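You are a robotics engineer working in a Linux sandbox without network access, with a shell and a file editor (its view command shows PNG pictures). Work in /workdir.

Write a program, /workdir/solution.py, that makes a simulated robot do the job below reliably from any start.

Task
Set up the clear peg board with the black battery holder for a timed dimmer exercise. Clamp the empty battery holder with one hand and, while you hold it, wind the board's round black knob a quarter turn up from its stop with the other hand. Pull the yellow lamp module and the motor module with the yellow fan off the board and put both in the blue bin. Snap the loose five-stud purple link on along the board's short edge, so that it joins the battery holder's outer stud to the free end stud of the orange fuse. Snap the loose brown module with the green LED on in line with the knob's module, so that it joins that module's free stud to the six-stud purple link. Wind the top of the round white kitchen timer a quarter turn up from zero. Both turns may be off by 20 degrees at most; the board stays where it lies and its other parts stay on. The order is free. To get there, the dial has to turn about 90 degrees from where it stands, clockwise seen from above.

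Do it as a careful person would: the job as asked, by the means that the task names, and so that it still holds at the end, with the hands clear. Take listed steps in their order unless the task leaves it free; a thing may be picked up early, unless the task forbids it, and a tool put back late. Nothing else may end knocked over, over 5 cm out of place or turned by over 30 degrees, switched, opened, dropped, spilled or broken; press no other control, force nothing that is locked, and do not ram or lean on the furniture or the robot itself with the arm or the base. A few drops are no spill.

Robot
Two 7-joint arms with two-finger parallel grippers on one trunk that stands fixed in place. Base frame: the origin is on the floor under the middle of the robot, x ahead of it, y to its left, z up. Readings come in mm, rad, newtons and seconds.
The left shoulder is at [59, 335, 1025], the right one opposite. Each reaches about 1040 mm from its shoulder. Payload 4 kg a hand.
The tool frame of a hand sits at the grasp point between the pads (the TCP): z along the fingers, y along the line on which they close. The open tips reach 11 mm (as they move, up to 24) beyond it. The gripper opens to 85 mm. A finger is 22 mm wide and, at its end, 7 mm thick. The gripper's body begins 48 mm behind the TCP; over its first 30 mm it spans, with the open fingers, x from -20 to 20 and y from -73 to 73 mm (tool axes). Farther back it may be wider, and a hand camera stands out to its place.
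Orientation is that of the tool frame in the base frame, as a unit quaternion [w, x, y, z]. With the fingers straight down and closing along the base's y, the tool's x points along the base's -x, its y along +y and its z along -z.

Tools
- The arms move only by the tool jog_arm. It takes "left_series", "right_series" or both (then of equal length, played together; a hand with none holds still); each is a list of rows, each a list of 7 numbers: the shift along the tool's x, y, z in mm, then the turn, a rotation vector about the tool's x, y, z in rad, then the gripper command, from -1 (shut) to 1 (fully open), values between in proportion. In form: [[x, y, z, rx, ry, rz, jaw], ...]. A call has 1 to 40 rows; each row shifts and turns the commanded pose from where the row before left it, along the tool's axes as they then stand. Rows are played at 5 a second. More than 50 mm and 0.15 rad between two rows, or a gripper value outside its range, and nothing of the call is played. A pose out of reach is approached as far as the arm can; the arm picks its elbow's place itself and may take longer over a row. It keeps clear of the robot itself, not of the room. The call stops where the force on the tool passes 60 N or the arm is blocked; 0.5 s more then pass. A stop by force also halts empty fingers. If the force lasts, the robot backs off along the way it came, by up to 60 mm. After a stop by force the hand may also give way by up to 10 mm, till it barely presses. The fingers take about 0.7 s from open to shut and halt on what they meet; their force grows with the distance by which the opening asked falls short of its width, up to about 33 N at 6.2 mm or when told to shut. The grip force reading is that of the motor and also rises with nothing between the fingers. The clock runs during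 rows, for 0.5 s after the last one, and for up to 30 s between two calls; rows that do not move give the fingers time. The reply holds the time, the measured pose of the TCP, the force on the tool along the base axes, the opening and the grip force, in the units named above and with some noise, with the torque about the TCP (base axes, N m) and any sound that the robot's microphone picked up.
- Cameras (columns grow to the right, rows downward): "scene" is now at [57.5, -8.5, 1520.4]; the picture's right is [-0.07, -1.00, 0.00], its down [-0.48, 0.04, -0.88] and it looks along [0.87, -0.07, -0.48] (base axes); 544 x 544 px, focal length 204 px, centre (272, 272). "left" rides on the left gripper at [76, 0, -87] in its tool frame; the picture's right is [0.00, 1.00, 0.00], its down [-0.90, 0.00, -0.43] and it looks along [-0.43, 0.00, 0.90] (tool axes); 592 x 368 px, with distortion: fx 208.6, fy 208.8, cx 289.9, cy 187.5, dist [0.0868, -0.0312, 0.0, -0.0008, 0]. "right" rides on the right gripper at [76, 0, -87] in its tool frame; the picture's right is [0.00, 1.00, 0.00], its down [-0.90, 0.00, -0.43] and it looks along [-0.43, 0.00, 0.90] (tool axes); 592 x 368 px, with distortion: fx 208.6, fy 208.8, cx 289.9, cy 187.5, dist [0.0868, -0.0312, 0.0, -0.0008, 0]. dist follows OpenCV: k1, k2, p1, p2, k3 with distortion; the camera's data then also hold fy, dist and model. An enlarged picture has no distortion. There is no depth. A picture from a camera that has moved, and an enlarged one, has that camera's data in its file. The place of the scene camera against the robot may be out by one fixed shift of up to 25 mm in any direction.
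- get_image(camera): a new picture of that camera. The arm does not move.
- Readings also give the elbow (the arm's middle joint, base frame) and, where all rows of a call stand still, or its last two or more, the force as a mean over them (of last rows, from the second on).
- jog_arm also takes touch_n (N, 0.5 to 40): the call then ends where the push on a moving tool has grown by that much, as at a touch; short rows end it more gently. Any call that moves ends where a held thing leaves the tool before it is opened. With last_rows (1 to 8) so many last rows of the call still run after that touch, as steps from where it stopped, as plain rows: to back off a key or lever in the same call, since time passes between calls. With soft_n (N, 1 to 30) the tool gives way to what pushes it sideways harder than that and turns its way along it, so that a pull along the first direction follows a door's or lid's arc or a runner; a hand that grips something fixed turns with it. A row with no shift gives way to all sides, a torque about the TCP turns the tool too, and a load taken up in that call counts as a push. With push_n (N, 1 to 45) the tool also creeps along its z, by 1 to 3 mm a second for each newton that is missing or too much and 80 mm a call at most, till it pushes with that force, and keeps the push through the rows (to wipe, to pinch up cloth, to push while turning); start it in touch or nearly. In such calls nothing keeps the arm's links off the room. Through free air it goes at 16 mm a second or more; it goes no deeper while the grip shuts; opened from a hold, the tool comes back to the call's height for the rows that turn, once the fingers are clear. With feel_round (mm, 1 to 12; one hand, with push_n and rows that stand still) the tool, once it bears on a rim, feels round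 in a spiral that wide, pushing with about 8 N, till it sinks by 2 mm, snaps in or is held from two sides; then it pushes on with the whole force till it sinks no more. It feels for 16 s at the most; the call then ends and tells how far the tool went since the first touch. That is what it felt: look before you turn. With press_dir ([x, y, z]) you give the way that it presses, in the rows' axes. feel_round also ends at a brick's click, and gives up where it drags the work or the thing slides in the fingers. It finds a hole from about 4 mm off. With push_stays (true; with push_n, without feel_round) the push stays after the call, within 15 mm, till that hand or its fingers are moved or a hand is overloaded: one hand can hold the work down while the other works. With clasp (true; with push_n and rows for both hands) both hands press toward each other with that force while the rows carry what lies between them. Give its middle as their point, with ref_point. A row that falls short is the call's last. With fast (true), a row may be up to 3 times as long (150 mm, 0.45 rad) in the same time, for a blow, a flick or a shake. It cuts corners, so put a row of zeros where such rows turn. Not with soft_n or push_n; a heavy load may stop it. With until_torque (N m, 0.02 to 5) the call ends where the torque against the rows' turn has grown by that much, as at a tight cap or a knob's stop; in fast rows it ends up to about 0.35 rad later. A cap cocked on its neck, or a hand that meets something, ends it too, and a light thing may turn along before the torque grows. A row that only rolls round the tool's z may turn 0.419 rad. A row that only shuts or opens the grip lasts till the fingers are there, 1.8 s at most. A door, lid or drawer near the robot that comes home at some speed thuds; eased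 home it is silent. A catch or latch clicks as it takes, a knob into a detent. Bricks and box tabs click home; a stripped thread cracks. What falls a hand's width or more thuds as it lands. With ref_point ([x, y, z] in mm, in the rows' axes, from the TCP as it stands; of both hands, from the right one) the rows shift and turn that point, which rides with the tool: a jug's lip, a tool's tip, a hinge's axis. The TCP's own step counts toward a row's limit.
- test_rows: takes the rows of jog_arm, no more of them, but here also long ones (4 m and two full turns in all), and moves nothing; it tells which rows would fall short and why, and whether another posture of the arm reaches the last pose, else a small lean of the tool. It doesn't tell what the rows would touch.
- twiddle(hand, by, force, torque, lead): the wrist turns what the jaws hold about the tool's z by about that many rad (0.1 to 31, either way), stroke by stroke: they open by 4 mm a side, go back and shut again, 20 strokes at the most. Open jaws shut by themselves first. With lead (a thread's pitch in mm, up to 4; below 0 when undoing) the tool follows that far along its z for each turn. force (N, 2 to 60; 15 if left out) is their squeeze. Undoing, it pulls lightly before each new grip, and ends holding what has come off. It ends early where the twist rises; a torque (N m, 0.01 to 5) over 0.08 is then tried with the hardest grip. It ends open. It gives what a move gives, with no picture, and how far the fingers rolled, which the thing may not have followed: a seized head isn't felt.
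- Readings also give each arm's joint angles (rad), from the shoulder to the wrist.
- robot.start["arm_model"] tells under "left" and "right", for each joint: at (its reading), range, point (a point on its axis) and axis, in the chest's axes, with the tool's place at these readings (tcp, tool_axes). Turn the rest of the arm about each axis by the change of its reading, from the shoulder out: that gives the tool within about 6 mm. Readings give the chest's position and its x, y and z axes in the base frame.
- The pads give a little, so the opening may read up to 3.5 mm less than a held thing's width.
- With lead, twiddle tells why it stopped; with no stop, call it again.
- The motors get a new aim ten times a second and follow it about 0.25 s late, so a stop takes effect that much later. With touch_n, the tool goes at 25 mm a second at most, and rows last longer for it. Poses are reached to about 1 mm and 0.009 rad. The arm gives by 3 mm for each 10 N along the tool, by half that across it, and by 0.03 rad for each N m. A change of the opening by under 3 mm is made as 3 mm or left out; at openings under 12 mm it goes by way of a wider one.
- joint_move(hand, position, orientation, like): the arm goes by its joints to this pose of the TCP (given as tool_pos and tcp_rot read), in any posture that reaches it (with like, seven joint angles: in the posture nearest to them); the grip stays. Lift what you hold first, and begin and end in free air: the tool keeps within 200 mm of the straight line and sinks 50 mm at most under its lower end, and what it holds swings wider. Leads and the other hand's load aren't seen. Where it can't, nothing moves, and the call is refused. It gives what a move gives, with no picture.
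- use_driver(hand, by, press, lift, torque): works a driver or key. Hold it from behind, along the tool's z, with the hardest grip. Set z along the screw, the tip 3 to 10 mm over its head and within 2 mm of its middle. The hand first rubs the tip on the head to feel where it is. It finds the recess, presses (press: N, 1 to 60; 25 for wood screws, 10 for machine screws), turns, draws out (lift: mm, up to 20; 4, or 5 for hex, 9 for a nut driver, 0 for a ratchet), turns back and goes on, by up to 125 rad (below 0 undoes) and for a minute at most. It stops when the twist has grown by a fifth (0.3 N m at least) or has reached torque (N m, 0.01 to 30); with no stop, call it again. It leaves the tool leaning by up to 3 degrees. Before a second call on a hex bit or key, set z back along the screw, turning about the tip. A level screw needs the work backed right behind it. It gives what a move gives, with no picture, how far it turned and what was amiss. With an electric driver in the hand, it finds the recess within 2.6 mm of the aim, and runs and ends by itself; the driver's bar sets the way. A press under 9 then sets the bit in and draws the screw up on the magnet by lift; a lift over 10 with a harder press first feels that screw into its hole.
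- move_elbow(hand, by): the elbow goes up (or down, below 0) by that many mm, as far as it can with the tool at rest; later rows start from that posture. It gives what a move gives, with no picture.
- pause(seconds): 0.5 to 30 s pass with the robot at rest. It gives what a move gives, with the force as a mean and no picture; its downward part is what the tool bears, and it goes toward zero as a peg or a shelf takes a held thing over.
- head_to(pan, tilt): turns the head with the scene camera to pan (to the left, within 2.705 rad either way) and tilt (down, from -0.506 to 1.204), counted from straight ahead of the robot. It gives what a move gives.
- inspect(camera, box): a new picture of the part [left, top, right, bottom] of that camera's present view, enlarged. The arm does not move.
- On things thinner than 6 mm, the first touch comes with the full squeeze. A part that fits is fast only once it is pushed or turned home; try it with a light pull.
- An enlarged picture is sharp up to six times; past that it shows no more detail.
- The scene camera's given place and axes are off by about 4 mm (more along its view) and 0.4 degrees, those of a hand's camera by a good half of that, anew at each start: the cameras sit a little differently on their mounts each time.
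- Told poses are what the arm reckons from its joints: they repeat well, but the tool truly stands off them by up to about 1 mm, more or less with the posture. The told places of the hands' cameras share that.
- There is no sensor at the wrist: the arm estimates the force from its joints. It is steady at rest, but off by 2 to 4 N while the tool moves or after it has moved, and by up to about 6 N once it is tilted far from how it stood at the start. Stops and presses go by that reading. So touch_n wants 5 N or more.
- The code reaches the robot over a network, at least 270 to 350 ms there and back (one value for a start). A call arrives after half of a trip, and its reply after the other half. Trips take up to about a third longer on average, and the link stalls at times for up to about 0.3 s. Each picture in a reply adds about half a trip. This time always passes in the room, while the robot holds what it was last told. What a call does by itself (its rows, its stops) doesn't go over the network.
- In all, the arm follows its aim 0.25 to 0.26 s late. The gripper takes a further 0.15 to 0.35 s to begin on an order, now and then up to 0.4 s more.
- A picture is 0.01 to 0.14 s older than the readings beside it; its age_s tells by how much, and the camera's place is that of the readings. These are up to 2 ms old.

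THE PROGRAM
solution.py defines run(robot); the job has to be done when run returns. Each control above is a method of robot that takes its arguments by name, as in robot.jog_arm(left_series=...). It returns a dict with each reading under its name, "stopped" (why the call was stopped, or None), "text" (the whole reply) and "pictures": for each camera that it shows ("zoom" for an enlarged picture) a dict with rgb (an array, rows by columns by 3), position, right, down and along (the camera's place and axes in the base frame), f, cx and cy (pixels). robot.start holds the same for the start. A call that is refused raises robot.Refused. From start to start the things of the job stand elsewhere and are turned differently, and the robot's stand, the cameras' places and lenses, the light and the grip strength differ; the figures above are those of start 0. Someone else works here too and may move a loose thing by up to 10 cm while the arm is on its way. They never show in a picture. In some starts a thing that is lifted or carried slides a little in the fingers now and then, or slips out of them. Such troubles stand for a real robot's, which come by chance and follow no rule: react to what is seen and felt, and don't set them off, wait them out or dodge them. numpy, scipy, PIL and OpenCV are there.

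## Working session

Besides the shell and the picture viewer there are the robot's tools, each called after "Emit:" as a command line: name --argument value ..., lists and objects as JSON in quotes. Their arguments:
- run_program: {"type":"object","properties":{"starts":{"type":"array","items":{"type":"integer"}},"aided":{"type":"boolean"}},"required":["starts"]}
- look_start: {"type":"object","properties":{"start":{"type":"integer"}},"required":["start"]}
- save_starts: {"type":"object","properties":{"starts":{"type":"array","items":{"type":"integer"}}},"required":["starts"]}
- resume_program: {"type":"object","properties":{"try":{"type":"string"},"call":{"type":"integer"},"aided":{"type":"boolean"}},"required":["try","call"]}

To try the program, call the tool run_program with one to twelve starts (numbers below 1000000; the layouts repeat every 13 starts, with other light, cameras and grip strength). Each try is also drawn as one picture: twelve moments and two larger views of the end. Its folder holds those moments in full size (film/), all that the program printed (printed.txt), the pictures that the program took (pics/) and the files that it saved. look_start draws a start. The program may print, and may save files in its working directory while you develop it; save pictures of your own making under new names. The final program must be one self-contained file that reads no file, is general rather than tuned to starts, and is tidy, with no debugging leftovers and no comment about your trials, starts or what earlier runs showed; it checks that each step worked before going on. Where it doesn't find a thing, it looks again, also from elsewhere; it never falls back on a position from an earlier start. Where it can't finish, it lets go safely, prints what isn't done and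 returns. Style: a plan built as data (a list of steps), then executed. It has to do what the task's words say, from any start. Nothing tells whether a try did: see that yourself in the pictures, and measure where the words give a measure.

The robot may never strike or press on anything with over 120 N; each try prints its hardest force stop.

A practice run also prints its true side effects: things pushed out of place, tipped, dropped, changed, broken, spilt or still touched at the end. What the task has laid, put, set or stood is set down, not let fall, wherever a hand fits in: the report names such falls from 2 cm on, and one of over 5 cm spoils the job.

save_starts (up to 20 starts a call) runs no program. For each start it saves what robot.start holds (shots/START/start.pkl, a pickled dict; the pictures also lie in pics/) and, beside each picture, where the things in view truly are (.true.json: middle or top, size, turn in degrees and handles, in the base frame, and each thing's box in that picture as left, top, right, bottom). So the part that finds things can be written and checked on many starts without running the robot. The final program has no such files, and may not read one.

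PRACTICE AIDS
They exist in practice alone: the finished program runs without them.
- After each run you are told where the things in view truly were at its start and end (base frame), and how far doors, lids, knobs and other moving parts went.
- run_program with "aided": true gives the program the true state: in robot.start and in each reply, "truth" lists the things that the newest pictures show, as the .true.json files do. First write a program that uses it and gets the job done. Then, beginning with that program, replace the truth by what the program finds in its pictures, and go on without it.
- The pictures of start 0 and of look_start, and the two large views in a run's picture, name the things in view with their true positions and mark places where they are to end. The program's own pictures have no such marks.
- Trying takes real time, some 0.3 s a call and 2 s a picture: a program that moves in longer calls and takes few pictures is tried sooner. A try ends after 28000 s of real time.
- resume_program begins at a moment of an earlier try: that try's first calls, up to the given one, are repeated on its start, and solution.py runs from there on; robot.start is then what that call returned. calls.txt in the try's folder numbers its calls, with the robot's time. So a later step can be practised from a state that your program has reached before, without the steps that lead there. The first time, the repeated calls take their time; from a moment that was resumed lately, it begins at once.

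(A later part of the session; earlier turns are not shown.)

```bash
cd /workdir/dev && cat d_bench.py
```

```text
# ---------------------------------------------------------------- knowing the bench

HOVER = 70.0                                      # a hand looks from this far before it goes in
FREE_HEIGHT, CARRY_HEIGHT = 170.0, 72.0           # least heights of travel over the bench
FALL_HALF = (260.0, 260.0)                        # how far a part that falls may bounce
CAMERA = np.array([76.0, 0.0, -87.0])             # in the tool frame
HAND_DOUBT = [2.5, 2.5, 5.0, 0.25, 0.25, 0.25]    # how far a camera's mount may be out
HEAD_DOUBT = [20.0, 20.0, 20.0, 0.4, 0.4, 0.4]


def slant(pose, place):
    """How far from the vertical a hand's camera sees a place."""
    ray = pose.point(CAMERA) - place.pose.at
    return math.degrees(math.atan2(math.hypot(*ray[:2]), ray[2]))


class Bench:
    """Where things are, how to find them again, and moves that keep clear of them."""

    def __init__(self, robot):
        self.robot = robot
        self.sounds = Counter()
        self.astray = {}                          # near where a part is that may not lie flat
        self.arms = [Arm(robot, name, self.sounds, self.astray) for name in ("left", "right")]
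        self.wide = dict(robot.start["pictures"])
        self.first_poses = {arm.name: arm.pose for arm in self.arms}
        self.mounts = {camera: np.zeros(6) for camera in ("left", "right", "scene")}
        self.gains = {camera: white_balance(picture["rgb"]) for camera, picture in self.wide.items()}
        self.pan = None
        self.area = WORK_AREA
        self.places = {}
        self.seated = [LAMP, FAN]
        self.other_yellow = []

    # ------------------------------------------------------------ seeing

    def place(self, thing):
        if thing.name not in self.places:
            self.search(thing)
        return self.places[thing.name]

    def seat(self, part):
        return self.place(BOARD).child(*part.seat, UPPER_LEVEL)

    def is_seated(self, part):
        return any(part is other for other in self.seated)

    def face(self, pan):
        if pan != self.pan:
            self.robot.head_to(pan=pan, tilt=0.8)
            self.wide["scene"] = self.robot.get_image(camera="scene")["pictures"]["scene"]
            self.pan = pan

    def look(self, arm, points):
        """An enlarged view of the points from a hand's camera or, with no arm, from the head."""
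        camera = arm.name if arm else "scene"
        if arm:
            points = self.first_poses[camera].point(arm.measured.local(points))
        size = np.array(self.wide[camera]["rgb"].shape[1::-1], float)
        at = np.clip(View(self.wide[camera], self.mounts[camera]).pixels(points), 0, size)
        half = size / 2 * np.clip(1.05 * (np.ptp(at, axis=0) / size).max(), 1 / 6, 1.0)
        middle = np.clip((at.min(axis=0) + at.max(axis=0)) / 2, half, size - half)
        reply = self.robot.inspect(camera=camera, box=[*map(float, middle - half), *map(float, middle + half)])
        picture = reply["pictures"]["zoom"]
        return View(dict(picture, rgb=(picture["rgb"] * self.gains[camera]).astype(np.float32)), self.mounts[camera])

    def overview(self, pan=0.0):
        """Views of the whole work area from the head, with both arms out of the way."""
        self.park()
        self.face(pan)
        return [self.look(None, self.area.point(block(x0, x1, y - 240, y + 240, 0, top)))
                for x0, x1, top in ((-390, -100, 40), (-150, 380, BIN_RIM)) for y in (-430, 0, 430)]

    def lookouts(self):
        """Sets of views of the work area, each from somewhere else."""
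        for pan in (0.0, 0.3, -0.3):
            yield self.overview(pan)
        for arm in self.arms:
            for x, y in ((-170, 0), (-170, 250), (100, 250), (100, 0)):
                point = self.area.point([x, y * arm.side, 0])
                self.go(arm, self.vantage(arm, point, 330.0, 35.0))
                yield [self.look(arm, point + block(-300, 300, -400, 400, 0, 0))]

    def masked(self, thing, views):
        """The views without the known things that could be mistaken for this one."""
        def known(*shapes):
            return [(self.places[other.name], shape) for other, shape in shapes if other.name in self.places]

        if not isinstance(thing, Part):
            return views
        things = known((BLUE_BIN, [BIN_MOUTH]), (RED_BIN, [block(-78, 78, -120, 120, 0, BIN_RIM)]))
        if thing is LINK:
            things += known((BOARD, BOARD_LINKS))
        if thing is not FAN and self.is_seated(FAN):
            things += [(self.seat(FAN), [rings([(40, 25), (40, 45)], 12)])]
        if thing.pattern is YELLOW_SPOT:
            things += self.other_yellow
        pale = known((BOARD, BOARD_MODULES), (TIMER, TIMER.shape + DIAL_SHAPE))
        return [view.without(things).without(pale, "white") for view in views]

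    def note_other_yellow(self):
        """Note what is yellow beside the board, so that it is never taken for a module that fell."""
        board = [(self.place(BOARD), [block(-150, 150, -110, 110, 0, 60)])]
        points = sheet(self.area, 500.0, 900.0, 0.0, 10.0)
        rgb, seen = mosaic([view.without(board) for view in self.overview()], points)
        yellow = cv2.morphologyEx(np.uint8(colours(rgb)["yellow"] * seen > 0.5), cv2.MORPH_OPEN, np.ones((2, 2)))
        count, labels = cv2.connectedComponents(cv2.dilate(yellow, np.ones((7, 7))))
        self.other_yellow = [(self.area, [self.area.local(points[labels == label])]) for label in range(1, count)]

    def bare_spots(self, near):
        """For each arm, a place of the bench with nothing on it, close to a point and to the robot's middle."""
        flat = [(self.places[thing.name], thing.shape) for thing in (BOARD, LINK, LED) if thing.name in self.places]
        points = sheet(self.area.child(-110, 0, 0), 170.0, 560.0, 0.0, 5.0)
        rgb, seen = mosaic([view.without(flat) for view in self.overview()], points)
        wood = cv2.medianBlur(np.uint8(colours(rgb)["wood"] * seen > 0.3), 3)
        room = 5.0 * cv2.distanceTransform(np.pad(wood, 1), cv2.DIST_L2, 5)[1:-1, 1:-1].ravel()
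        points = points.reshape(-1, 3)
        cost = np.linalg.norm(points - near, axis=1) + np.abs(points[:, 1]) + 8 * np.maximum(85 - room, 0)
        reaches = [np.linalg.norm(points - arm.shoulder, axis=1) for arm in self.arms]
        return {arm: Place(*points[np.argmin(cost + 8 * np.maximum(reach - 650, 0))], 0.0)
                for arm, reach in zip(self.arms, reaches)}

    def spot(self, thing, views, around, half, pattern=None):
        """The rough place of a thing in some views, or None."""
        pattern = pattern or thing.pattern
        score, place = find(self.masked(thing, views), pattern, around, half)
        if score < pattern.least:
            return None
        if thing.shape is BIN_SHAPE:
            views = sorted(views, key=lambda view: np.count_nonzero(view.outline(place, BIN_SHAPE, 0.2)))[-2:]
            starts = [place._replace(yaw=yaw) for yaw in range(0, 360, 45)]
            score, place = fit_outline(views, pattern.patches[0][0], BIN_SHAPE, starts, 24.0)
            return place if score > 0.3 else None
        return place._replace(yaw=0.0) if thing is TIMER else place

    def survey(self, things, views, beyond=0.0):
        """Note the things that the views show, if they lie `beyond` their known place. True if all are known."""
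        for thing in things:
            place, known = self.spot(thing, views, self.area, WORK_HALF), self.places.get(thing.name)
            if place and (not known or place.distance(known) >= beyond):
                self.places[thing.name] = place
        return all(thing.name in self.places for thing in things)

    def take_stock(self):
        """With the arms at home, see whether anything has been moved."""
        self.survey([BOARD, BLUE_BIN, TIMER], self.overview(), 12.0)

    def search(self, thing):
        self.places.pop(thing.name, None)
        if not any(self.survey([thing], views) for views in self.lookouts()):
            raise Trouble("the %s is nowhere to be seen" % thing.name)

    def board_studs(self):
        """The board's studs that no loose part covers."""
        board, studs = self.place(BOARD), BOARD_STUDS
        for part in (LINK, LED):
            if part.name in self.places:
                covers = board.local(self.places[part.name].point(part.studs))
                studs = studs[cdist(studs[:, :2], covers[:, :2]).min(axis=1) > 12]
        return studs

    def over_board(self, place):
        return np.all(np.abs(self.place(BOARD).local(place.pose.at)[:2]) < [140, 98])

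    def fit_part(self, view, part, rough, level):
        """A loose part's place from its studs. On the board its height has to be measured too."""
        height, doubt = (level + UPPER_LEVEL, 10.0) if self.over_board(rough) else (level, 0.1)
        top = view.meet(view.pixels(rough.point([0, 0, PLATE])), height + PLATE)
        yaw = self.place(part).yaw + wrap(2 * (rough.yaw - self.place(part).yaw)) / 2
        return fit_studs(view, [Place(*top[:2], height, yaw)], part.studs, min(len(part.studs), 4), doubt)

    def measure(self, arm, thing):
        """Measure a thing with the hand's camera from where it is. The view, or None if it isn't there."""
        last = self.place(thing)._replace(z=arm.level)
        reach = np.abs(np.vstack(thing.shape)[:, :2]).max()
        margin = 15.0 if thing is BOARD else 45.0
        view = self.look(arm, np.vstack([last.point(np.vstack(thing.shape)) + shift
                                         for shift in block(-margin, margin, -margin, margin, 0, 0)]))
        if thing is BLUE_BIN:
            score, place = fit_outline([view], "blue", BIN_SHAPE, [last, last._replace(yaw=last.yaw + 180)], 16.0)
            place = place if score > 0.4 else None
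        else:
            place = self.spot(thing, [view], last, (reach + 90.0,) * 2)
        if place and thing is TIMER:
            score, place = fit_outline([view], "white", DIAL_SHAPE, [place], 6.0)
            place = place if score > 0.55 else None
        elif place and thing is BOARD:
            place = fit_board(view, place, self.board_studs(), 5)
        elif place and isinstance(thing, Part):
            place = self.fit_part(view, thing, place, arm.level)
        elif isinstance(thing, Part) and self.over_board(last):     # glare may hide its colour
            place = self.fit_part(view, thing, self.place(thing), arm.level)
            place = place if place and place.z > arm.level + UPPER_LEVEL - 3 else None
        if not place:
            return None
        self.places[thing.name] = place
        return view

    def vantage(self, arm, point, distance, pitch=0.0, aside=0.0):
        """A pose in free air from which the hand's camera has a point in view, clear of the fingers."""
        axes = attitude(arm.outward(point) + aside, pitch)
        for farther in range(0, 200, 20):
            pose = arm.drawn_in(Pose(point - axes @ (CAMERA + (distance + farther) * turn("y", -17)[:, 2]), axes))
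            if gap(pose.point(arm.body()), self.obstacles()) > 15:
                break
        return pose

    def nearest(self, place):
        return min(self.arms, key=lambda arm: np.linalg.norm(arm.shoulder - place.pose.at))

    def locate(self, thing, arm=None):
        """Measure the board or the bin from above, searching for it if it has gone."""
        arm = arm or self.nearest(self.place(thing))
        for aside in (0.0, 40.0, -40.0):
            if thing is BOARD:
                pose = self.vantage(arm, self.place(thing).pose.at, 250.0, aside=aside)
            else:
                pose = self.vantage(arm, self.place(thing).point([0, 0, 60]), 290.0, 42.0, aside / 2)
            self.go(arm, pose)
            view = self.measure(arm, thing)
            if view:
                return view
            self.search(thing)
        raise Trouble("the %s cannot be made out from close by" % thing.name)

    def views_around(self, place):
        """Views of a place from the head and, from three sides, from a hand."""
        arm, middle = self.nearest(place), place.point([0, 0, 15])
        box = middle + block(-100, 100, -100, 100, -15, 35)
        self.park()
        self.face(0.0)
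        views = [self.look(None, box)]
        arm.opening = 85.0
        for pitch, aside in ((-20, 80 * arm.side), (15, 0), (-20, -80 * arm.side)):
            self.go(arm, self.vantage(arm, middle, 260.0, pitch, aside))
            views.append(self.look(arm, box))
        return [view for view in views if view.sample([[middle]])[1].min() > 10]

    def find_fallen(self, part, around):
        """The pose of a part that fell near a place, or None if it is not seen outside the bins."""
        for views in self.lookouts():
            for pattern in [part.pattern] + ([] if part is LINK else [PALE_UNDERSIDE]):
                rough = self.spot(part, views, around._replace(z=self.area.z), FALL_HALF, pattern)
                close = self.views_around(rough) if rough else []
                if len(close) >= 3:
                    score, pose = fit_pose(self.masked(part, close), part, rough)
                    if score > 0.42:
                        return pose
        return None

    # ------------------------------------------------------------ moving

    def obstacles(self, *ignored):
        """The boxes that stand on the bench, each with its place."""
        boxes = [(self.places[thing.name], box) for thing in (BOARD, BLUE_BIN, RED_BIN, TIMER, LAMP, FAN)
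                 if thing.name in self.places and not any(thing is other for other in ignored) for box in thing.shape]
        if BOARD.name in self.places and not any(BOARD is other for other in ignored):
            boxes += [(self.seat(part), box) for part in self.seated for box in part.shape]
        return boxes

    def other(self, arm):
        return self.arms[arm is self.arms[0]]

    def go(self, arm, goal, alone=True):
        """Take a hand to a pose in free air, no higher than the things on the way demand."""
        other = self.other(arm)
        if alone:
            self.park(other)
        body, obstacles = arm.body(), self.obstacles()

        def room(poses):
            points = np.vstack([pose.point(body) for pose in poses])
            return min(gap(points, obstacles), points[:, 2].min() - arm.level, arm.gap_to(other, other.pose, poses))

        needed = min(12.0, room([arm.pose, goal]) - 1)
        near = np.linalg.norm((goal.at - arm.pose.at)[:2]) < 110
        lowest = CARRY_HEIGHT if arm.load or near else FREE_HEIGHT
        for height in arm.level + np.arange(lowest, 280.0, 15.0):
            poses = arm.route(goal, height)
            if room(poses) >= needed:
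                arm.follow(poses)
                arm.pose = arm.measured
                return
        raise Trouble("the %s arm has no free way" % arm.name)

    def carry_low(self, arm, goal):
        """Carry a part toward a point without raising it, as far as the way is free: it has less far to fall."""
        way = between(arm.pose, Pose(np.append(goal[:2], arm.pose.at[2]), arm.pose.axes), 30.0)
        body, obstacles, walls = arm.body(), self.obstacles(), self.obstacles(BOARD, TIMER)
        arm.follow(list(itertools.takewhile(lambda pose: arm.reaches(pose) and gap(pose.point(body), obstacles) > 10
                                            and gap(pose.point(body), walls) > 50, way)))

    def park(self, *arms):
        for arm in arms or self.arms:
            if np.linalg.norm(arm.pose.at - arm.home.at) > 10:
                self.go(arm, arm.home, alone=False)
                arm.untwist()

    def effort(self, arm, pose, points, obstacles):
        """How awkward it is for a hand to go in to a pose; infinite where it cannot."""
        way = [pose.backed(distance) for distance in np.linspace(HOVER, 0.0, 5)]
        reserve = 0.12 * (fingertip(0) - points[:, 2]) - 1.5      # over the bench, the more the farther back
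        if not arm.reaches(*way) or np.any(pose.point(points)[:, 2] < arm.level + reserve):
            return math.inf
        room = gap(np.vstack([step.point(points) for step in way]), obstacles)
        elbow, _, roll = np.abs(arm.bends(pose))
        strain = 3 * roll + 40 * max(0.0, roll - 2.3) + 10 * max(0.0, 0.7 - elbow)
        return math.inf if room < 1.5 else strain + 3 * max(0.0, 15 - room)

    def close_in(self, thing, plan, opening):
        """Hover before the pose that `plan` picks and measure the thing there, until it stays put.

        Returns the arm and the pose, corrected by the measurement.
        """
        for _ in range(4):
            expected = self.place(thing)
            arm, pose = plan()
            if not arm.load:
                arm.opening = opening
            hovers = [arm.drawn_in(Pose(pose.point([x, 0, z]), pose.axes)) for x, z in ((0, -HOVER), (-35, -HOVER - 20))]
            vantages = [self.vantage(arm, expected.pose.at, 250.0, *way) for way in ((0, 0), (35, 30), (10, -60))]
            for viewpoint in [hover for hover in hovers if slant(hover, expected) < 50] + vantages:
                self.go(arm, viewpoint)
                if self.measure(arm, thing):
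                    break
            else:
                self.search(thing)
                continue
            found = self.place(thing)
            if found.distance(expected) < 8 and abs(wrap(found.yaw - expected.yaw)) < 5:
                pose = found.pose.times(expected.pose.inverse()).times(pose)
                if viewpoint is not hovers[0]:
                    self.go(arm, hovers[0])
                arm.line(arm.drawn_in(pose.backed(HOVER - 20)))
                return arm, pose
        raise Trouble("the %s is never where it was last seen" % thing.name)


def easiest(options, what):
    """Of options that begin with their effort, the rest of the easiest."""
    best = min(options, key=first, default=[math.inf])
    if math.isinf(best[0]):
        raise Trouble("no hand can get at the %s" % what)
    return best[1:]
```

```bash
cd /workdir/dev && sed -n 1,330p e_job.py
```

```text
# ---------------------------------------------------------------- the steps

QUARTER = 90.0
GRIP_LEANS = {LAMP.name: (-36, -22, 0, 20), FAN.name: (-38, -25)}     # the fan's blades bar the others
HOLDER_OPENING, KNOB_OPENING = 67.0, 28.0
KNOB_STROKE = 100.0                               # the longest one
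KNOB_PUSH = 3.0                                   # N, at first
GENTLE = 50.0                                     # the highest cost of a way into the bin that ends in no fall


class Job(Bench):
    """The steps of the job. Each can be begun again from wherever it broke off."""

    def __init__(self, robot):
        super().__init__(robot)
        self.bin_contents, self.bin_spots_used = [], []     # x and y in the bin, and a weight
        self.moved_clear = set()
        self.vain_presses = 0
        self.dial_turn = 0.0

    # ------------------------------------------------------------ getting ready

    def find_things(self):
        self.survey([BOARD, BLUE_BIN, RED_BIN, TIMER], self.overview())
        self.place(BOARD)

    def calibrate_hand(self, index):
        """Learn where a hand's camera sits, from three views of the board and one touch."""
        arm = self.arms[index]
        arm.opening = 85.0
        sightings, places = [], []
        for aside in (-80.0 * arm.side, 80.0 * arm.side, 0.0):
            board = self.place(BOARD)
            self.go(arm, self.vantage(arm, board.pose.at, 250.0, aside=aside))
            view = self.look(arm, board.point(block(-150, 130, -110, 90, 10, 10)))
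            place = self.spot(BOARD, [view], board, (230.0, 230.0))
            place = place and fit_board(view, place, BOARD_STUDS, 7, 30.0)
            if place:
                sightings.append((view.picture, *sight_studs(view, place, BOARD_STUDS, 2.5)))
                places.append(place)
                self.places[BOARD.name] = place
        if len(places) < 2 or max(place.distance(places[0]) for place in places) > 20:
            self.search(BOARD)
            raise Trouble("the views of the board do not agree")
        _, board = adjust(sightings, places[-1], HAND_DOUBT + [50, 50, 30, 20])
        probes = [(stud[2], Pose(board.point(stud), attitude(board.yaw + heading)).backed(fingertip(0)))
                  for stud in PROBE_STUDS for heading in range(0, 360, 90)]
        pose, = easiest(((self.effort(arm, pose, hand_points(40), self.obstacles(BOARD)) + height, pose)
                         for height, pose in probes), BOARD.name)
        arm.opening = 0.0
        self.go(arm, pose.raised(35))
        with arm.visit(pose.raised(-14), 0.0, touch=True) as touched:
            if not touched:
                raise Trouble("the board was not felt where it was seen")
            arm.level = board.z + arm.measured.at[2] - pose.at[2]
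        self.area = WORK_AREA._replace(z=arm.level)
        self.mounts[arm.name], self.places[BOARD.name] = adjust(
            sightings, board._replace(z=arm.level), HAND_DOUBT + [50, 50, 0.01, 20])

    def calibrate_head(self):
        """Learn where the head's camera sits from the measured board, then find all things anew."""
        self.park()
        self.face(0.0)
        board = self.place(BOARD)
        view = self.look(None, board.point(block(-180, 170, -140, 130, 10, 10)))
        seen = self.spot(BOARD, [view], board, (220.0, 220.0))
        seen = seen and fit_board(view, seen, BOARD_STUDS, 6, 30.0)
        if not seen:
            raise Trouble("the head camera cannot make out the board")
        sighting = (view.picture, *sight_studs(view, seen, BOARD_STUDS, 2.5))
        self.mounts["scene"], _ = adjust([sighting], board, HEAD_DOUBT + [0.01] * 4)
        self.survey([BLUE_BIN, RED_BIN, TIMER, LINK, LED], self.overview())

    # ------------------------------------------------------------ taking parts

    def carrier(self, part):
        return next((arm for arm in self.arms if arm.load and arm.load.part is part), None)

    def take(self, arm, part, lying, pose, thinnest=None):
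        """Go in with fingers that are open a little wider than a part, grip it and lift it."""
        pops, opening = self.sounds["pop"], arm.opening
        with arm.visit(pose, opening):
            arm.grip(0.0)
            if not (thinnest or part.width - 3) < arm.width < opening - 6:
                raise Trouble("the fingers did not close on the %s" % part.name)
            arm.load = gripped(part, lying, arm.measured, arm.width)
            self.seated = [other for other in self.seated if other is not part]
            self.places.pop(part.name, None)
            try:
                arm.line(pose.raised(24), 4.0)
            finally:
                self.sounds["pop"] = max(pops, self.sounds["pop"] - 1)    # the part's own sounds do not count
                self.sounds["snap"] = min(self.sounds["snap"], self.sounds["pop"])
        return arm

    def pull_off(self, part):
        """Pull a module off the board, held by one end so that the other can reach deep into the bin."""
        def plan():
            seat, options = self.seat(part), []
            for arm, lean in itertools.product(self.arms, GRIP_LEANS[part.name]):
                height = 1.5 + 0.16 * abs(lean)
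                poses = [Pose(seat.point([0, 27.0 * end, height]), attitude(seat.yaw + 90 * end, lean))
                         .backed(fingertip(part.width)) for end in (1, -1)]
                efforts = [self.effort(arm, pose, hand_points(32), self.obstacles(BOARD)) for pose in poses]
                if not math.isinf(min(efforts)):
                    pose = poses[np.argmin(efforts)]
                    cost = self.way_into_bin(arm, gripped(part, seat.pose, pose, part.width))[0]
                    options.append((0.15 * min(efforts) + cost, arm, pose))
            return easiest(options, part.name)

        arm, pose = self.close_in(BOARD, plan, 32.0)
        return self.take(arm, part, self.seat(part).pose, pose)

    def grips(self, part, lying, pinches, pitches):
        """The ways to grip a loose part: the effort, the hand, its load and its opening."""
        for arm, (point, axis, size, risk, avoid) in itertools.product(self.arms, pinches):
            if abs(lying.axes[2, axis]) > 0.72:
                continue
            heading = bearing(lying.axes[:, axis])
            width, _, depth = np.abs(turn("z", heading).T @ lying.axes) @ size
            points = np.vstack([hand_points(width + 12), hand_points(width)])
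            obstacles = self.obstacles() + [(lying, box) for box in avoid]
            tip = lying.point(point) - UP * 0.3 * depth
            tip[2] = max(tip[2], arm.level + 2)
            for end, pitch in itertools.product((90, -90), pitches):
                options = []
                for lean, lift in itertools.product((0, 4, 8, 12), [0] + [up for up in (3, 6) if 2 * up + 9 < depth]):
                    axes = arm.leaned(attitude(heading + end, pitch), tip, lean)
                    pose = Pose(tip + UP * (lift + 0.15 * math.hypot(lean, pitch)), axes).backed(fingertip(width))
                    options.append((self.effort(arm, pose, points, obstacles) + 2 * lean + 10 * lift, pose))
                effort, pose = min(options, key=first)
                if effort < math.inf:
                    yield effort + 1.5 * abs(pitch) + risk, arm, gripped(part, lying, pose, size[axis]), width + 12

    def easiest_grip(self, part, lying, then, pinches=None, pitches=(0, 20, -20, 38, -38, 52)):
        """The least effort of a grip, and its hand, pose and opening; `then` tells the effort of going on."""
        best = (math.inf,)
        for effort, arm, load, opening in sorted(self.grips(part, lying, pinches or part.pinches, pitches), key=first):
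            if effort < best[0]:
                best = min(best, (effort + then(arm, load)[0], arm, load.taken, opening), key=first)
        return best

    def pick_fallen(self, part, lying, grip):
        arm, pose, opening = easiest([grip], part.name)
        arm.opening = opening
        self.go(arm, arm.drawn_in(pose.backed(HOVER)))
        return self.take(arm, part, lying, pose, 3.0)

    def release(self, arm):
        width, arm.load = arm.load.width, None
        arm.grip(width + 9)

    def set_down(self, arm, pose):
        """Lower a held part to a pose of the hand, or as far as it goes, and let go."""
        part, hold, width, _ = arm.load
        self.go(arm, arm.drawn_in(pose.backed(HOVER)))
        with arm.visit(pose.raised(8), width + 9, touch=True) as touched:
            if not touched:
                arm.line(pose.raised(-3), 3.0, touch_n=TOUCH)
            self.release(arm)
        lying = pose.times(hold)
        self.places[part.name] = Place(*lying.at, bearing(lying.axes[:, 0]))

    def way_to_lay(self, spots, arm, load):
        """The effort of laying a held part on a bare spot, pointing at the robot, and the hand's pose for it.

        A part that is held wrong side up is stood on one end, leaning so that it tips onto its underside.
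        Failing that, it is laid down as it was found.
        """
        shape, points, obstacles = np.vstack(load.part.shape), hand_points(load.width + 9), self.obstacles()
        stances = [(abs(tilt), turn("x", tilt)) for tilt in (0, 40, -40, 50, -50, 60, -60, 70, -70)]
        options = []
        for yaw, (risk, axes) in itertools.product(range(0, 360, 30), stances + [(250, load.taken.axes @ load.hold.axes)]):
            lying = Pose(spots[arm].point([0, 0, -(shape @ axes[2]).min()]), axes).turned(yaw)
            pose = lying.times(load.hold.inverse())
            options.append((self.effort(arm, pose, points, obstacles) + risk + 60 * abs(lying.axes[1, 1]), pose))
        return min(options, key=first)

    def move_clear(self, part, lying=None):
        """Lay a part on a bare spot of the bench; unless it is held, take it in whatever grip can be had."""
        arm = self.carrier(part)
        way = partial(self.way_to_lay, self.bare_spots(arm.load.taken.at if arm else lying.at))
        arm = arm or self.pick_fallen(part, lying, self.easiest_grip(part, lying, way))
        self.set_down(arm, *easiest([way(arm, arm.load)], "bench"))
        self.astray[part.name] = self.places.pop(part.name)
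        self.moved_clear.add(part.name)

    # ------------------------------------------------------------ into the bin

    def look_into_bin(self, arm=None):
        """Measure the bin, and note the spots of its floor on which something lies; the yellow things are tall."""
        view = self.locate(BLUE_BIN, arm)
        floor = sheet(self.place(BLUE_BIN), 56.0, 96.0, BIN_FLOOR + 7, 8.0)
        rgb, inside = view.sample(floor)
        fits = colours(rgb)
        taken = (fits["blue"] < 0.2) & (rgb.max(axis=-1) > 40) & (inside > 0)
        spots = self.place(BLUE_BIN).local(floor[taken])[:, :2]
        self.bin_contents = np.column_stack([spots, 0.02 + 0.1 * fits["yellow"][taken]]).tolist()

    def way_into_bin(self, arm, load):
        """The cost of the gentlest way to set a held part down in the bin, its outer pose and its inner."""
        bin_, hold = self.place(BLUE_BIN), load.hold
        held = hold.point(np.vstack(load.part.shape))
        points = np.vstack([held, hand_points(load.width + 9)])
        shoulder = bin_.local(arm.shoulder)
        spots = np.reshape(self.bin_contents + self.bin_spots_used, (-1, 3))

        def poses(x, y, heading, pitch, slant, fall):
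            axes = (Rotation.from_euler("z", heading[:, None], degrees=True).as_matrix() @ DOWNWARD
                    @ Rotation.from_euler("y", pitch[:, None], degrees=True).as_matrix())
            inner = np.column_stack([x, y, BIN_FLOOR + fall - (axes[:, 2] @ held.T).min(axis=1)])
            back = -axes[:, :, 1][:, [1, 0]] * [-1, 1] * np.tan(np.radians(slant))[:, None]
            outer = inner + np.column_stack([back, np.ones(len(x))]) * (BIN_RIM + 15 - BIN_FLOOR - fall)[:, None]
            return axes, outer, inner

        def breach(axes, outer, inner):
            cloud, worst = points @ axes.transpose(0, 2, 1), np.zeros(len(axes))
            for at in np.linspace(outer, inner, 9):
                span = np.linalg.norm(at - HAND * axes[:, :, 2] - shoulder, axis=1)
                worst = np.maximum.reduce([worst, 6 - room_in_bin(cloud + at[:, None]), span - STRETCH + 4])
            return worst

        def cost(values):
            axes, outer, inner = poses(*values)
            lying = (held @ axes.transpose(0, 2, 1) + inner[:, None])[:, :, None]
            apart = np.linalg.norm(lying[..., :2] - spots[:, :2], axis=-1) + 0.12 * lying[..., 2]
            crowding = np.maximum(16 - apart.min(axis=1), 0) @ spots[:, 2]
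            sink = (axes @ hold.point([0, 0, 12]) + inner)[:, 2] - 12 - BIN_FLOOR
            return 0.5 * (sink + values[-1]) + 3 * np.maximum(sink - 38, 0) + crowding + 20 * breach(axes, outer, inner)

        ahead = bearing(-shoulder)
        bounds = [(-55, 55), (-100, 85), (ahead - 60, ahead + 60), (-10, 55), (0, 55), (0, 90)]
        best = least_of(cost, [bounds] * 4, 10, 90)
        way = poses(*best.x[:, None])
        axes, outer, inner = (array[0] for array in way)
        return (best.fun if breach(*way)[0] < 4 else math.inf,
                bin_.pose.times(Pose(outer, axes)), bin_.pose.times(Pose(inner, axes)))

    def lower_into_bin(self, arm):
        part, hold, width, _ = arm.load
        for _ in range(3):
            expected = self.place(BLUE_BIN)
            outer, inner = easiest([self.way_into_bin(arm, arm.load)], "floor of the bin")
            self.carry_low(arm, outer.at)
            self.go(arm, outer)
            if not self.measure(arm, BLUE_BIN):
                self.look_into_bin(arm)
            elif self.place(BLUE_BIN).distance(expected) < 5:
                break
        else:
            raise Trouble("the bin is never where it was last seen")
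        held = self.place(BLUE_BIN).local(inner.times(hold).point(np.vstack(part.shape)))
        self.bin_spots_used.append([*held[np.argsort(held[:, 2])[:2], :2].mean(axis=0), 1.0])
        with arm.visit(Pose(inner.at + 0.12 * (outer.at - inner.at), inner.axes), width + 9):
            arm.line(inner.raised(-3), 3.0, touch_n=TOUCH)
            self.release(arm)

    def by_bin(self, point, margin):
        return np.all(np.abs(self.place(BLUE_BIN).local(point[:3])[:2]) < np.add([67, 108], margin))

    def retrieve(self, part):
        """Pick up a module that fell outside the bin, in a grip with which it can be set down in the bin."""
        def gently(arm, load):
            cost = self.way_into_bin(arm, load)[0]
            return [cost if cost < GENTLE or part.name in self.moved_clear else math.inf]

        lost = self.astray.get(part.name, self.place(BLUE_BIN))
        lying = self.find_fallen(part, lost)
        if not lying and not self.by_bin(lost, 80):
            raise Trouble("the %s is nowhere to be seen" % part.name)
        if lying and not self.by_bin(lying.at, 0):
            grip = self.easiest_grip(part, lying, gently)
            if math.isinf(grip[0]):
                self.move_clear(part, lying)
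                raise Trouble("the %s lay awkwardly and was moved clear" % part.name)
            self.pick_fallen(part, lying, grip)

    def stow(self, part):
        """Put a module in the bin, from its seat or from wherever it has fallen."""
        if self.is_seated(part):
            self.look_into_bin()
            self.pull_off(part)
        elif not self.carrier(part):
            self.retrieve(part)
        if self.carrier(part):
            self.lower_into_bin(self.carrier(part))
            self.astray.pop(part.name, None)
        if self.spot(part, self.overview(), self.place(BLUE_BIN), FALL_HALF):
            raise Trouble("something yellow lies outside the bin")

    # ------------------------------------------------------------ the knob

    def sight_knob(self, arm):
        """Look between the open fingers: the middle of the knob's top, and its turn from the stop."""
        board = self.place(BOARD)._replace(z=arm.level)
        arm.grip(KNOB_OPENING)
        for aside in (-30.0, 30.0, 0.0):
            seen = knob_top(self.look(arm, board.point(KNOB + block(-20, 20, -20, 20, -5, 5))), board.point(KNOB))
            if seen:
                return seen[0], (board.yaw - seen[1] + 45.0) % 360.0 - 45.0
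            arm.line(arm.pose.turned(aside))
        raise Trouble("the line on the knob cannot be made out")

    def turn_knob(self, arm, axes):
        """Roll the knob under the shut fingertips; a pinch would lever its module off the pegs.

        The strokes end with the hand turned to `axes`. The fingers slip a little, so each is measured.
        """
        loose, push, stroke, turned = self.loose, KNOB_PUSH, 0.0, 0.0
        for strokes_left in range(6, -1, -1):
            before = turned
            top, turned = self.sight_knob(arm)
            if abs(QUARTER - turned) < 10:
                return
            if self.loose > loose or not strokes_left:
                break
            if stroke:
                push += 1.6 * float(np.clip(1 - (turned - before) / stroke, 0.0, 1.0))
            stroke = float(np.clip(1.12 * (QUARTER - turned), -KNOB_STROKE, KNOB_STROKE))
            start = Pose(top, axes).turned(max(stroke, 0.0)).backed(fingertip(0))
            arm.grip(0.0)
            arm.line(start.raised(4))
            if not arm.line(start.raised(-4), 1.0, touch_n=TOUCH):
                raise Trouble("the knob was not felt where it was seen")
            count = math.ceil(abs(stroke) / 7.5)
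            arm.push(push)
            arm.push(push, [[0.0, 0.0, 0.0, 0.0, 0.0, math.radians(stroke) / count, -1.0]] * count)
            arm.line(arm.pose.raised(10), 3.0)
```

```bash
cd /workdir/dev && sed -n 331,618p e_job.py; cat z_debug.py y_slip.py y_a.py
```

```text
            arm.pose = arm.measured
        raise Trouble("the knob stands at %.0f degrees" % turned)

    def two_hand_poses(self):
        """The hand that clamps the holder and its pose, and the pose in which the other ends on the knob."""
        board, obstacles, options = self.place(BOARD), self.obstacles(BOARD), []
        for clamp, winder in (self.arms, self.arms[::-1]):
            grips = [(pitch, Pose(board.point(HOLDER), attitude(board.yaw + 90 * end, pitch)).backed(fingertip(HOLDER_WIDTH)))
                     for end in (1, -1) for pitch in range(-24, 25, 8)]
            grips = [(self.effort(clamp, pose, hand_points(HOLDER_OPENING), obstacles) + abs(pitch), pose)
                     for pitch, pose in grips]
            for heading in range(0, 360, 30):
                last = Pose(board.point(KNOB), attitude(heading)).backed(fingertip(0))
                sweep = [last.turned(angle) for angle in np.linspace(0.0, KNOB_STROKE, 4)]
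                effort = max(self.effort(winder, pose, hand_points(KNOB_OPENING), obstacles) for pose in sweep)
                if math.isinf(effort) or not winder.reaches(*sweep):
                    continue
                for grip_effort, grip in grips:
                    if grip_effort < math.inf:
                        room = winder.gap_to(clamp, grip, sweep + [sweep[-1].backed(HOVER)])
                        options.append((effort + grip_effort + 2 * max(0.0, 70 - room) if room > 12 else math.inf,
                                        clamp, grip, last))
        return easiest(options, "battery holder and the knob at once")

    @contextmanager
    def clamping(self, arm):
        """Hold the battery holder, about which the open fingers stand."""
        loose = self.loose
        try:
            arm.grip(HOLDER_WIDTH + 0.2, HOLDER_WIDTH - 3)
            if abs(arm.width - HOLDER_WIDTH) > 2:
                raise Trouble("the fingers did not close on the battery holder")
            if self.loose > loose:
                raise Trouble("the battery holder has come loose")
            yield
        finally:
            arm.grip(HOLDER_OPENING)

    def wind_knob(self):
        """Both hands go in before the clamp shuts, since an arm on its way shakes the other."""
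        self.press_loose_parts()
        clamp, *poses = self.two_hand_poses()
        winder = self.other(clamp)
        grip, last = (self.place(BOARD).pose.inverse().times(pose) for pose in poses)
        _, grip = self.close_in(BOARD, lambda: (clamp, self.place(BOARD).pose.times(grip)), HOLDER_OPENING)
        last = self.place(BOARD)._replace(z=winder.level).pose.times(last)
        winder.opening = KNOB_OPENING
        with clamp.visit(grip, HOLDER_OPENING):
            try:
                self.go(winder, last.turned(KNOB_STROKE).backed(HOVER), alone=False)
                with winder.visit(last.turned(KNOB_STROKE).raised(8), KNOB_OPENING), self.clamping(clamp):
                    self.turn_knob(winder, last.axes)
            finally:
                self.park(winder)

    # ------------------------------------------------------------ pressing

    def press(self, arm, pose):
        """Push down with shut fingers, harder each time, until something snaps. True if it did."""
        snaps = self.sounds["snap"]
        arm.grip(0.0)
        with arm.visit(pose.raised(4), 0.0):
            touched = arm.line(pose.raised(-6), 1.0, touch_n=TOUCH)
            for force in (14, 18, 24, 30) if touched else ():
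                arm.push(force)
                if self.sounds["snap"] > snaps:
                    return True
        return False

    def way_to_press(self, point, yaw):
        """The hand, and its pose with shut fingers on a point, their broad side along `yaw`."""
        options = []
        for arm, end, lean in itertools.product(self.arms, (0, 180), (0, 3, 6, 10, 15)):
            pose = Pose(point + UP * 0.15 * lean, arm.leaned(attitude(yaw + end), point, lean)).backed(fingertip(0))
            effort = self.effort(arm, pose, hand_points(0), self.obstacles(BOARD))
            options.append((effort + 8 * lean + 0.05 * np.linalg.norm(point - arm.pose.at), arm, pose))
        return easiest(options, BOARD.name)

    @property
    def loose(self):
        """How many more parts were heard to pop off than to snap on, apart from those that were meant to."""
        return self.sounds["pop"] - self.sounds["snap"]

    def press_loose_parts(self):
        """Press the parts that the hands may have strained, one by one, until none is loose."""
        added = [(*part.seat, UPPER_LEVEL + PLATE + 2) for part in (LINK, LED) if self.is_seated(part)]
        for spot in added + PRESS_SPOTS:
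            if self.loose > 0 and self.vain_presses < 2 * len(PRESS_SPOTS):     # the board creeps under each
                self.vain_presses += not self.press(*self.close_in(BOARD, lambda: self.way_to_press(
                    self.place(BOARD).point(spot), self.place(BOARD).yaw), 0.0))

    def secure_parts(self):
        self.press_loose_parts()
        if self.loose > 0:
            raise Trouble("a part was heard to come loose and does not snap back")

    # ------------------------------------------------------------ snapping parts on

    def way_onto(self, place, arm, load):
        """The effort of laying a held part on a place, and the hand's pose for it."""
        poses = [place.child(0, 0, 0, end).pose.times(load.hold.inverse()) for end in (0, 180)]
        points = hand_points(load.width + 9)
        return min(((self.effort(arm, pose, points, self.obstacles(BOARD)), pose) for pose in poses), key=first)

    def off_seat(self, part):
        """How far the farther end stud of a part is from the stud that it belongs on."""
        ends = [place.point(part.studs[[0, -1]])[:, :2] for place in (self.place(part), self.seat(part))]
        return cdist(*ends).min(axis=1).max()

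    def off_hold(self, arm):
        """How far the camera sees a held part's studs from where they should be: it may have slid."""
        part, lying = arm.load.part, arm.measured.times(arm.load.hold)
        view = self.look(arm, lying.point(block(-25, 25, -70, 70, 0, PLATE)))
        errors = stud_errors(view, lying, *sight_studs(view, lying, part.studs, 10.0))
        agree = len(errors) >= min(len(part.studs), 4) and np.ptp(errors, axis=0).max() < 3
        return np.append(errors.mean(axis=0), 0.0) if agree else np.zeros(3)

    def lay_on_seat(self, arm):
        part, _, width, taken = arm.load
        _, pose = self.close_in(BOARD, lambda: (arm, *easiest(
            [self.way_onto(self.seat(part), arm, arm.load)], "place of the " + part.name)), 0.0)
        pose = Pose(pose.at - self.off_hold(arm), pose.axes)
        with arm.visit(pose.raised(7), width + 9, touch=True) as touched:
            if not touched:
                arm.pose = arm.measured
                arm.line(pose.raised(-2), 3.0, touch_n=TOUCH)
                self.places[part.name] = self.seat(part)
                self.release(arm)
        if arm.load:
            self.set_down(arm, taken)
            raise Trouble("the %s met something above its studs" % part.name)

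    def grip_for_seat(self, part, place):
        """The easiest grip near the middle of a part that lies flat."""
        pinches = [pinch for pinch in part.pinches if pinch.risk < 20]
        return self.easiest_grip(part, place.pose, partial(self.way_onto, self.seat(part)), pinches, (0, 15, -15))

    def pick_up(self, part):
        arm, pose = self.close_in(
            part, lambda: easiest([self.grip_for_seat(part, self.place(part))], part.name)[:2], part.width + 12)
        self.take(arm, part, self.place(part).pose, pose)

    def lay_flat(self, part):
        """Bring a part that has gone astray to lie free on the bench, top side up."""
        if self.carrier(part):
            self.move_clear(part)
        for _ in range(5):
            lying = self.find_fallen(part, self.astray[part.name])
            if not lying:
                raise Trouble("the %s is nowhere to be seen" % part.name)
            place = Place(*lying.at[:2], self.area.z, bearing(lying.axes[:, 0]))
            free = gap(place.point(part.shape[0]), self.obstacles()) > 3
            if lying.axes[2, 2] > 0.9 and free and self.grip_for_seat(part, place)[0] < math.inf:
                self.places[part.name] = place
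                del self.astray[part.name]
                return
            self.move_clear(part, lying)
        raise Trouble("the %s does not come to lie top side up" % part.name)

    def press_home(self, part):
        def plan():
            place = self.place(part)
            return self.way_to_press(place.point([0, 0, STUD_TOP if part is LINK else PLATE]), place.yaw + 90)

        arm, pose = self.close_in(part, plan, part.width + 12)
        self.measure(arm, BOARD)
        if self.off_seat(part) > 3:
            raise Trouble("the %s does not lie on its studs" % part.name)
        if not self.press(arm, pose):
            raise Trouble("the %s did not snap" % part.name)
        self.seated.append(part)
        self.sounds["snap"] -= 1

    def snap_on(self, part):
        try:
            if part.name in self.astray:
                self.lay_flat(part)
            if not self.carrier(part):
                self.pick_up(part)
            self.lay_on_seat(self.carrier(part))
            self.press_home(part)
        except Trouble:
            if part.name in self.places:
                self.astray.setdefault(part.name, self.places[part.name])
            raise

    # ------------------------------------------------------------ the timer

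    def read_scale(self):
        self.face(0.0)
        view = self.look(None, self.place(TIMER).point(block(-45, 45, -45, 45, 20, 70)))
        return dial_scale(view, fit_outline([view], "white", DIAL_SHAPE, [self.place(TIMER)], 3.0)[1])

    def turn_dial(self, angle):
        """One stroke: grip the dial alone and turn it, pressing the timer's base onto the bench."""
        pivot = np.array([-5.0, 0.0, fingertip(2 * DIAL_RADIUS)])

        def plan():
            point, obstacles, options = self.place(TIMER).point([0, 0, DIAL_GRIP]), self.obstacles(TIMER), []
            for arm, pitch, aside in itertools.product(self.arms, range(0, 41, 5), range(-90, 91, 15)):
                turns = [attitude(arm.outward(point) + aside + angle * share, pitch) for share in (0.5, 0.0, -0.5)]
                sweep = [Pose(point - axes @ pivot, axes) for axes in turns]
                effort = max(self.effort(arm, pose, hand_points(80), obstacles) for pose in sweep)
                options.append((effort + 0.5 * pitch + 0.02 * np.linalg.norm(point - arm.pose.at), arm, sweep[0]))
            return easiest(options, TIMER.name)

        arm, pose = self.close_in(TIMER, plan, 80.0)
        before = self.read_scale()
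        down = -UP @ pose.axes
        press = turn("y", math.degrees(math.atan2(down[0], down[2])) / 3) @ down
        with arm.visit(pose, 80.0):
            arm.grip(0.0)
            if abs(arm.width - 2 * DIAL_RADIUS) > 3:
                raise Trouble("the fingers did not close on the dial")
            count = math.ceil(abs(angle) / 3)
            rows = [[0.0, 0.0, 0.0, *map(float, down * math.radians(angle) / count), -1.0]] * count
            arm.push(12, press_dir=press.tolist())
            arm.push(12, rows + arm.rows([arm.pose] * 2), press_dir=press.tolist(), ref_point=pivot.tolist())
            arm.grip(80.0)
            arm.line(arm.drawn_in(arm.pose.backed(45)))
        self.measure(arm, TIMER)
        turned = dial_shift(before, self.read_scale(), angle + 6)
        self.dial_turn += angle if turned is None else turned
        return turned

    def wind_timer(self):
        """Wind in short strokes, a little past the mark, since the dial runs back."""
        for _ in range(7):
            missing = QUARTER + 6 - self.dial_turn
            if missing < 7:
                return
            self.turn_dial(min(missing, 33.0))
        raise Trouble("the dial has turned only %.0f degrees" % self.dial_turn)

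    # ------------------------------------------------------------ the end

    def let_go(self):
        """Put back whatever is still held, and take the hands away."""
        for arm in self.arms:
            if arm.load:
                self.set_down(arm, arm.load.taken)
        self.park()


Step = namedtuple("Step", "text action arguments needed")

PLAN = [
    Step("find the things", Job.find_things, (), True),
    Step("calibrate the left hand", Job.calibrate_hand, (0,), True),
    Step("calibrate the right hand", Job.calibrate_hand, (1,), True),
    Step("calibrate the head camera", Job.calibrate_head, (), False),
    Step("note what else is yellow", Job.note_other_yellow, (), False),
    Step("put the lamp module in the blue bin", Job.stow, (LAMP,), False),
    Step("put the fan module in the blue bin", Job.stow, (FAN,), False),
    Step("clamp the holder and wind the knob", Job.wind_knob, (), False),
    Step("see that the board's own parts are fast", Job.secure_parts, (), False),
    Step("snap on the five-stud link", Job.snap_on, (LINK,), False),
    Step("snap on the LED module", Job.snap_on, (LED,), False),
    Step("see that all parts are fast", Job.secure_parts, (), False),
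    Step("wind the timer", Job.wind_timer, (), False),
    Step("take the hands clear", Job.let_go, (), False),
]
ATTEMPTS = 7


def attempt(job, step):
    """Carry out a step; after trouble, take stock and begin it again. True if it worked."""
    for again in range(ATTEMPTS):
        try:
            if again:
                job.take_stock()
            step.action(job, *step.arguments)
            return True
        except (Trouble, job.robot.Refused) as trouble:
            print("%s: %s" % (step.text, trouble))
    return False


def run(robot):
    job = Job(robot)
    undone = []
    for index, step in enumerate(PLAN):
        if not attempt(job, step):
            attempt(job, PLAN[-1])
            undone += PLAN[index:-1] if step.needed else [step]
            if step.needed:
                break
    print("Not done: " + "; ".join(step.text for step in undone) if undone else "All steps are done.")


# ---- debugging tail
import traceback
np.set_printoptions(precision=1, suppress=True, linewidth=200)
_NAMES = {BOARD.name: 'practice board', BLUE_BIN.name: 'spares bin', TIMER.name: 'dial', LINK.name: 'five-stud link', LED.name: 'green led module', LAMP.name: 'lamp module', FAN.name: 'fan motor'}
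_LOG, _FITS = [], []
class _Proxy:
    def __init__(s, robot):
        s.r = robot; s.start = robot.start; s.Refused = robot.Refused; s.T = {}; s.t = 0; s.n = 0; s.last = {}
    def __getattr__(s, name):
        def call(**k):
            r = getattr(s.r, name)(**k); s.n += 1; s.t = r.get('time', s.t)
            if r.get('truth') is not None:
                s.last = {t['name']: t for t in r['truth']}; s.T.update(s.last)
            heard = [l for l in r['text'].splitlines() if l.startswith('heard') or 'reach' in l]
            if name in ('jog_arm', 'joint_move', 'move_elbow'):
                h = k.get('hand') or ('left' if 'left_series' in k else 'right')
                opts = {a: b for a, b in k.items() if 'series' not in a and a in ('touch_n', 'push_n', 'by')}
                _L('  %s %s n=%d %s p=%s F=%s w=%.1f g=%.0f q7=%.2f sw=%.2f %s %s' % (name[:3], h[0], len(k.get(h + '_series', [])), opts or '', np.array(r[h + '_tool_pos']), np.array(r[h + '_contact_force']), r[h + '_width'], r[h + '_gripper_force'], r[h + '_joint angles'][6], _swivel(r, h), (r['stopped'] or '')[15:75], heard or ''))
            elif heard: _L('  %s %s' % (name, heard))
            return r
        return call
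def _swivel(r, h):
    side = 1 if h == 'left' else -1; w, x, y, z = r[h + '_tcp_rot']; S = np.array(_P.start['chest position']) + [60, 330 * side, 0]
    W = Pose(np.array(r[h + '_tool_pos']), Rotation.from_quat([x, y, z, w]).as_matrix()).backed(HAND).at; a = (W - S) / np.linalg.norm(W - S)
    up = UP - a * a[2]; up /= np.linalg.norm(up); e = np.array(r[h + '_elbow']) - S
    return math.atan2(e @ np.cross(up, a) * side, e @ up)
def _L(text):
    _LOG.append('%3d %5.1f %s' % (_P.n, _P.t, text))
_measure = Bench.measure
def _m(self, arm, thing):
    v = _measure(self, arm, thing); p = self.places.get(thing.name); t = _P.last.get(_NAMES[thing.name])
    _L('MEASURE %s %s %s %s truth %s' % (arm.name[0], thing.name, 'ok' if v else 'FAILED', np.array(p), t and (t['centre'], t.get('yaw'), t.get('tilt'), t.get('now'))))
    return v
Bench.measure = _m
def _wrap(owner, name, show):
    f = getattr(owner, name) if owner else globals()[name]
    def g(*a, **k):
        r = f(*a, **k); _L('%s %s' % (name.upper(), show(r, *a))); return r
    setattr(owner, name, g) if owner else globals().__setitem__(name, g)
_wrap(Bench, 'survey', lambda r, s, things, v, *b: {t.name: np.array(s.places.get(t.name)) for t in things})
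_wrap(Job, 'sight_knob', lambda r, *a: (r and (r[0].round(2).tolist(), round(r[1])), _P.T.get('dimmer knob', {}).get('now')))
_wrap(Job, 'way_into_bin', lambda r, s, a, l: (a.name, round(float(r[0]), 1), r[2].at))
_wrap(None, 'dial_shift', lambda r, *a: (r, _P.T.get('dial', {}).get('now')))
_wrap(Job, 'off_seat', lambda r, *a: round(r, 1))
def _held(s, arm):
    t = _P.last.get(_NAMES[arm.load.part.name]); P = arm.measured.times(arm.load.hold)
    return t and (P.local(t['centre']).round(1).tolist(), np.sign(arm.load.hold.axes[0, 1]), t['tilt'])
_wrap(Job, 'off_hold', lambda r, s, arm: (r, _held(s, arm)))
_wrap(None, 'fit_pose', lambda r, v, part, rough: _FITS.append(dict(part=part.name, rough=tuple(rough), views=[(dict(w.picture, rgb=np.clip(w.rgb, 0, 255).astype(np.uint8)), w.mount) for w in v], truth=_P.T.get(_NAMES[part.name]))) or (len(v), round(float(r[0]), 2), np.array(rough), r[1].at, round(math.degrees(math.acos(r[1].axes[2, 2]))), round(bearing(r[1].axes[:, 0])), (lambda t: t and (t['centre'], t['yaw'], t['tilt']))(_P.T.get(_NAMES[part.name]))))
_rel = Job.release
def _r(self, arm):
    _L('RELEASE %s %s' % (arm.load.part.name, np.array(arm.measured.times(arm.load.hold).at)) + ' err %s' % (arm.measured.times(arm.load.hold).at - self.seat(arm.load.part).pose.at)) if arm.load.part.name in (LINK.name, LED.name) else None; _rel(self, arm)
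Job.release = _r
_attempt = attempt
def attempt(job, step):
    _L('== %s %s' % (step.text, dict(+job.sounds) or '')); return _attempt(job, step)
_print = print
def print(*a):
    _L('PRINT ' + ' '.join(map(str, a))); _print('%.0f' % _P.t, str(a[0]).split(': ', 1)[-1][:70] if ': ' in a[0] and not a[0].startswith('Not') else a[0])
_run = run
def run(robot):
    global _P
    _P = _Proxy(robot)
    try:
        _run(_P)
    except Exception:
        _print(traceback.format_exc()[-900:])
    _print('sounds', ' '.join(l[l.index('heard') + 7:-2].replace('pop', 'P').replace('snap', 'S').replace(', ', '') + '@%.0f' % float(l.split()[1]) for l in _LOG if 'heard:' in l))
    if _FITS: import pickle; pickle.dump(_FITS, open('fits.pkl', 'wb'))
    open('log.txt', 'w').write('\n'.join(_LOG) + '\n')


# ---- experiment: open the fingers at a random moment of a carry
_SLIP, _DONE = {}, Counter()
_follow = Arm.follow
def _f(self, poses, **options):
    if self.load and not options and self.load.part.name in _WHICH and _DONE[self.load.part.name] < _TIMES:
        name = self.load.part.name
        if name not in _SLIP:
            seed = int(self.robot.start['pictures']['scene']['rgb'].astype(int).sum()) + len(name) + ord(name[0]) + _SALT + 1000 * _DONE[name]
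            _SLIP[name] = int(np.random.default_rng(seed).integers(3, 26 if self.load.part.pattern is YELLOW_SPOT else 24))
        if 0 < _SLIP[name] <= len(poses):
            n = _SLIP.pop(name); _DONE[name] += 1
            _follow(self, poses[:n]); load, self.load = self.load, None
            _L('INJECT %s at %s' % (name, self.measured.times(load.hold).at))
            self.grip(load.width + 4, 0.0); self.load = load
            return _follow(self, [self.pose])
        _SLIP[name] = max(0, _SLIP[name] - len(poses))
    return _follow(self, poses, **options)
Arm.follow = _f
ATTEMPTS = 7
_WHICH, _SALT, _TIMES = (LAMP.name, FAN.name, LINK.name, LED.name), 9, 1
ATTEMPTS = 5
```

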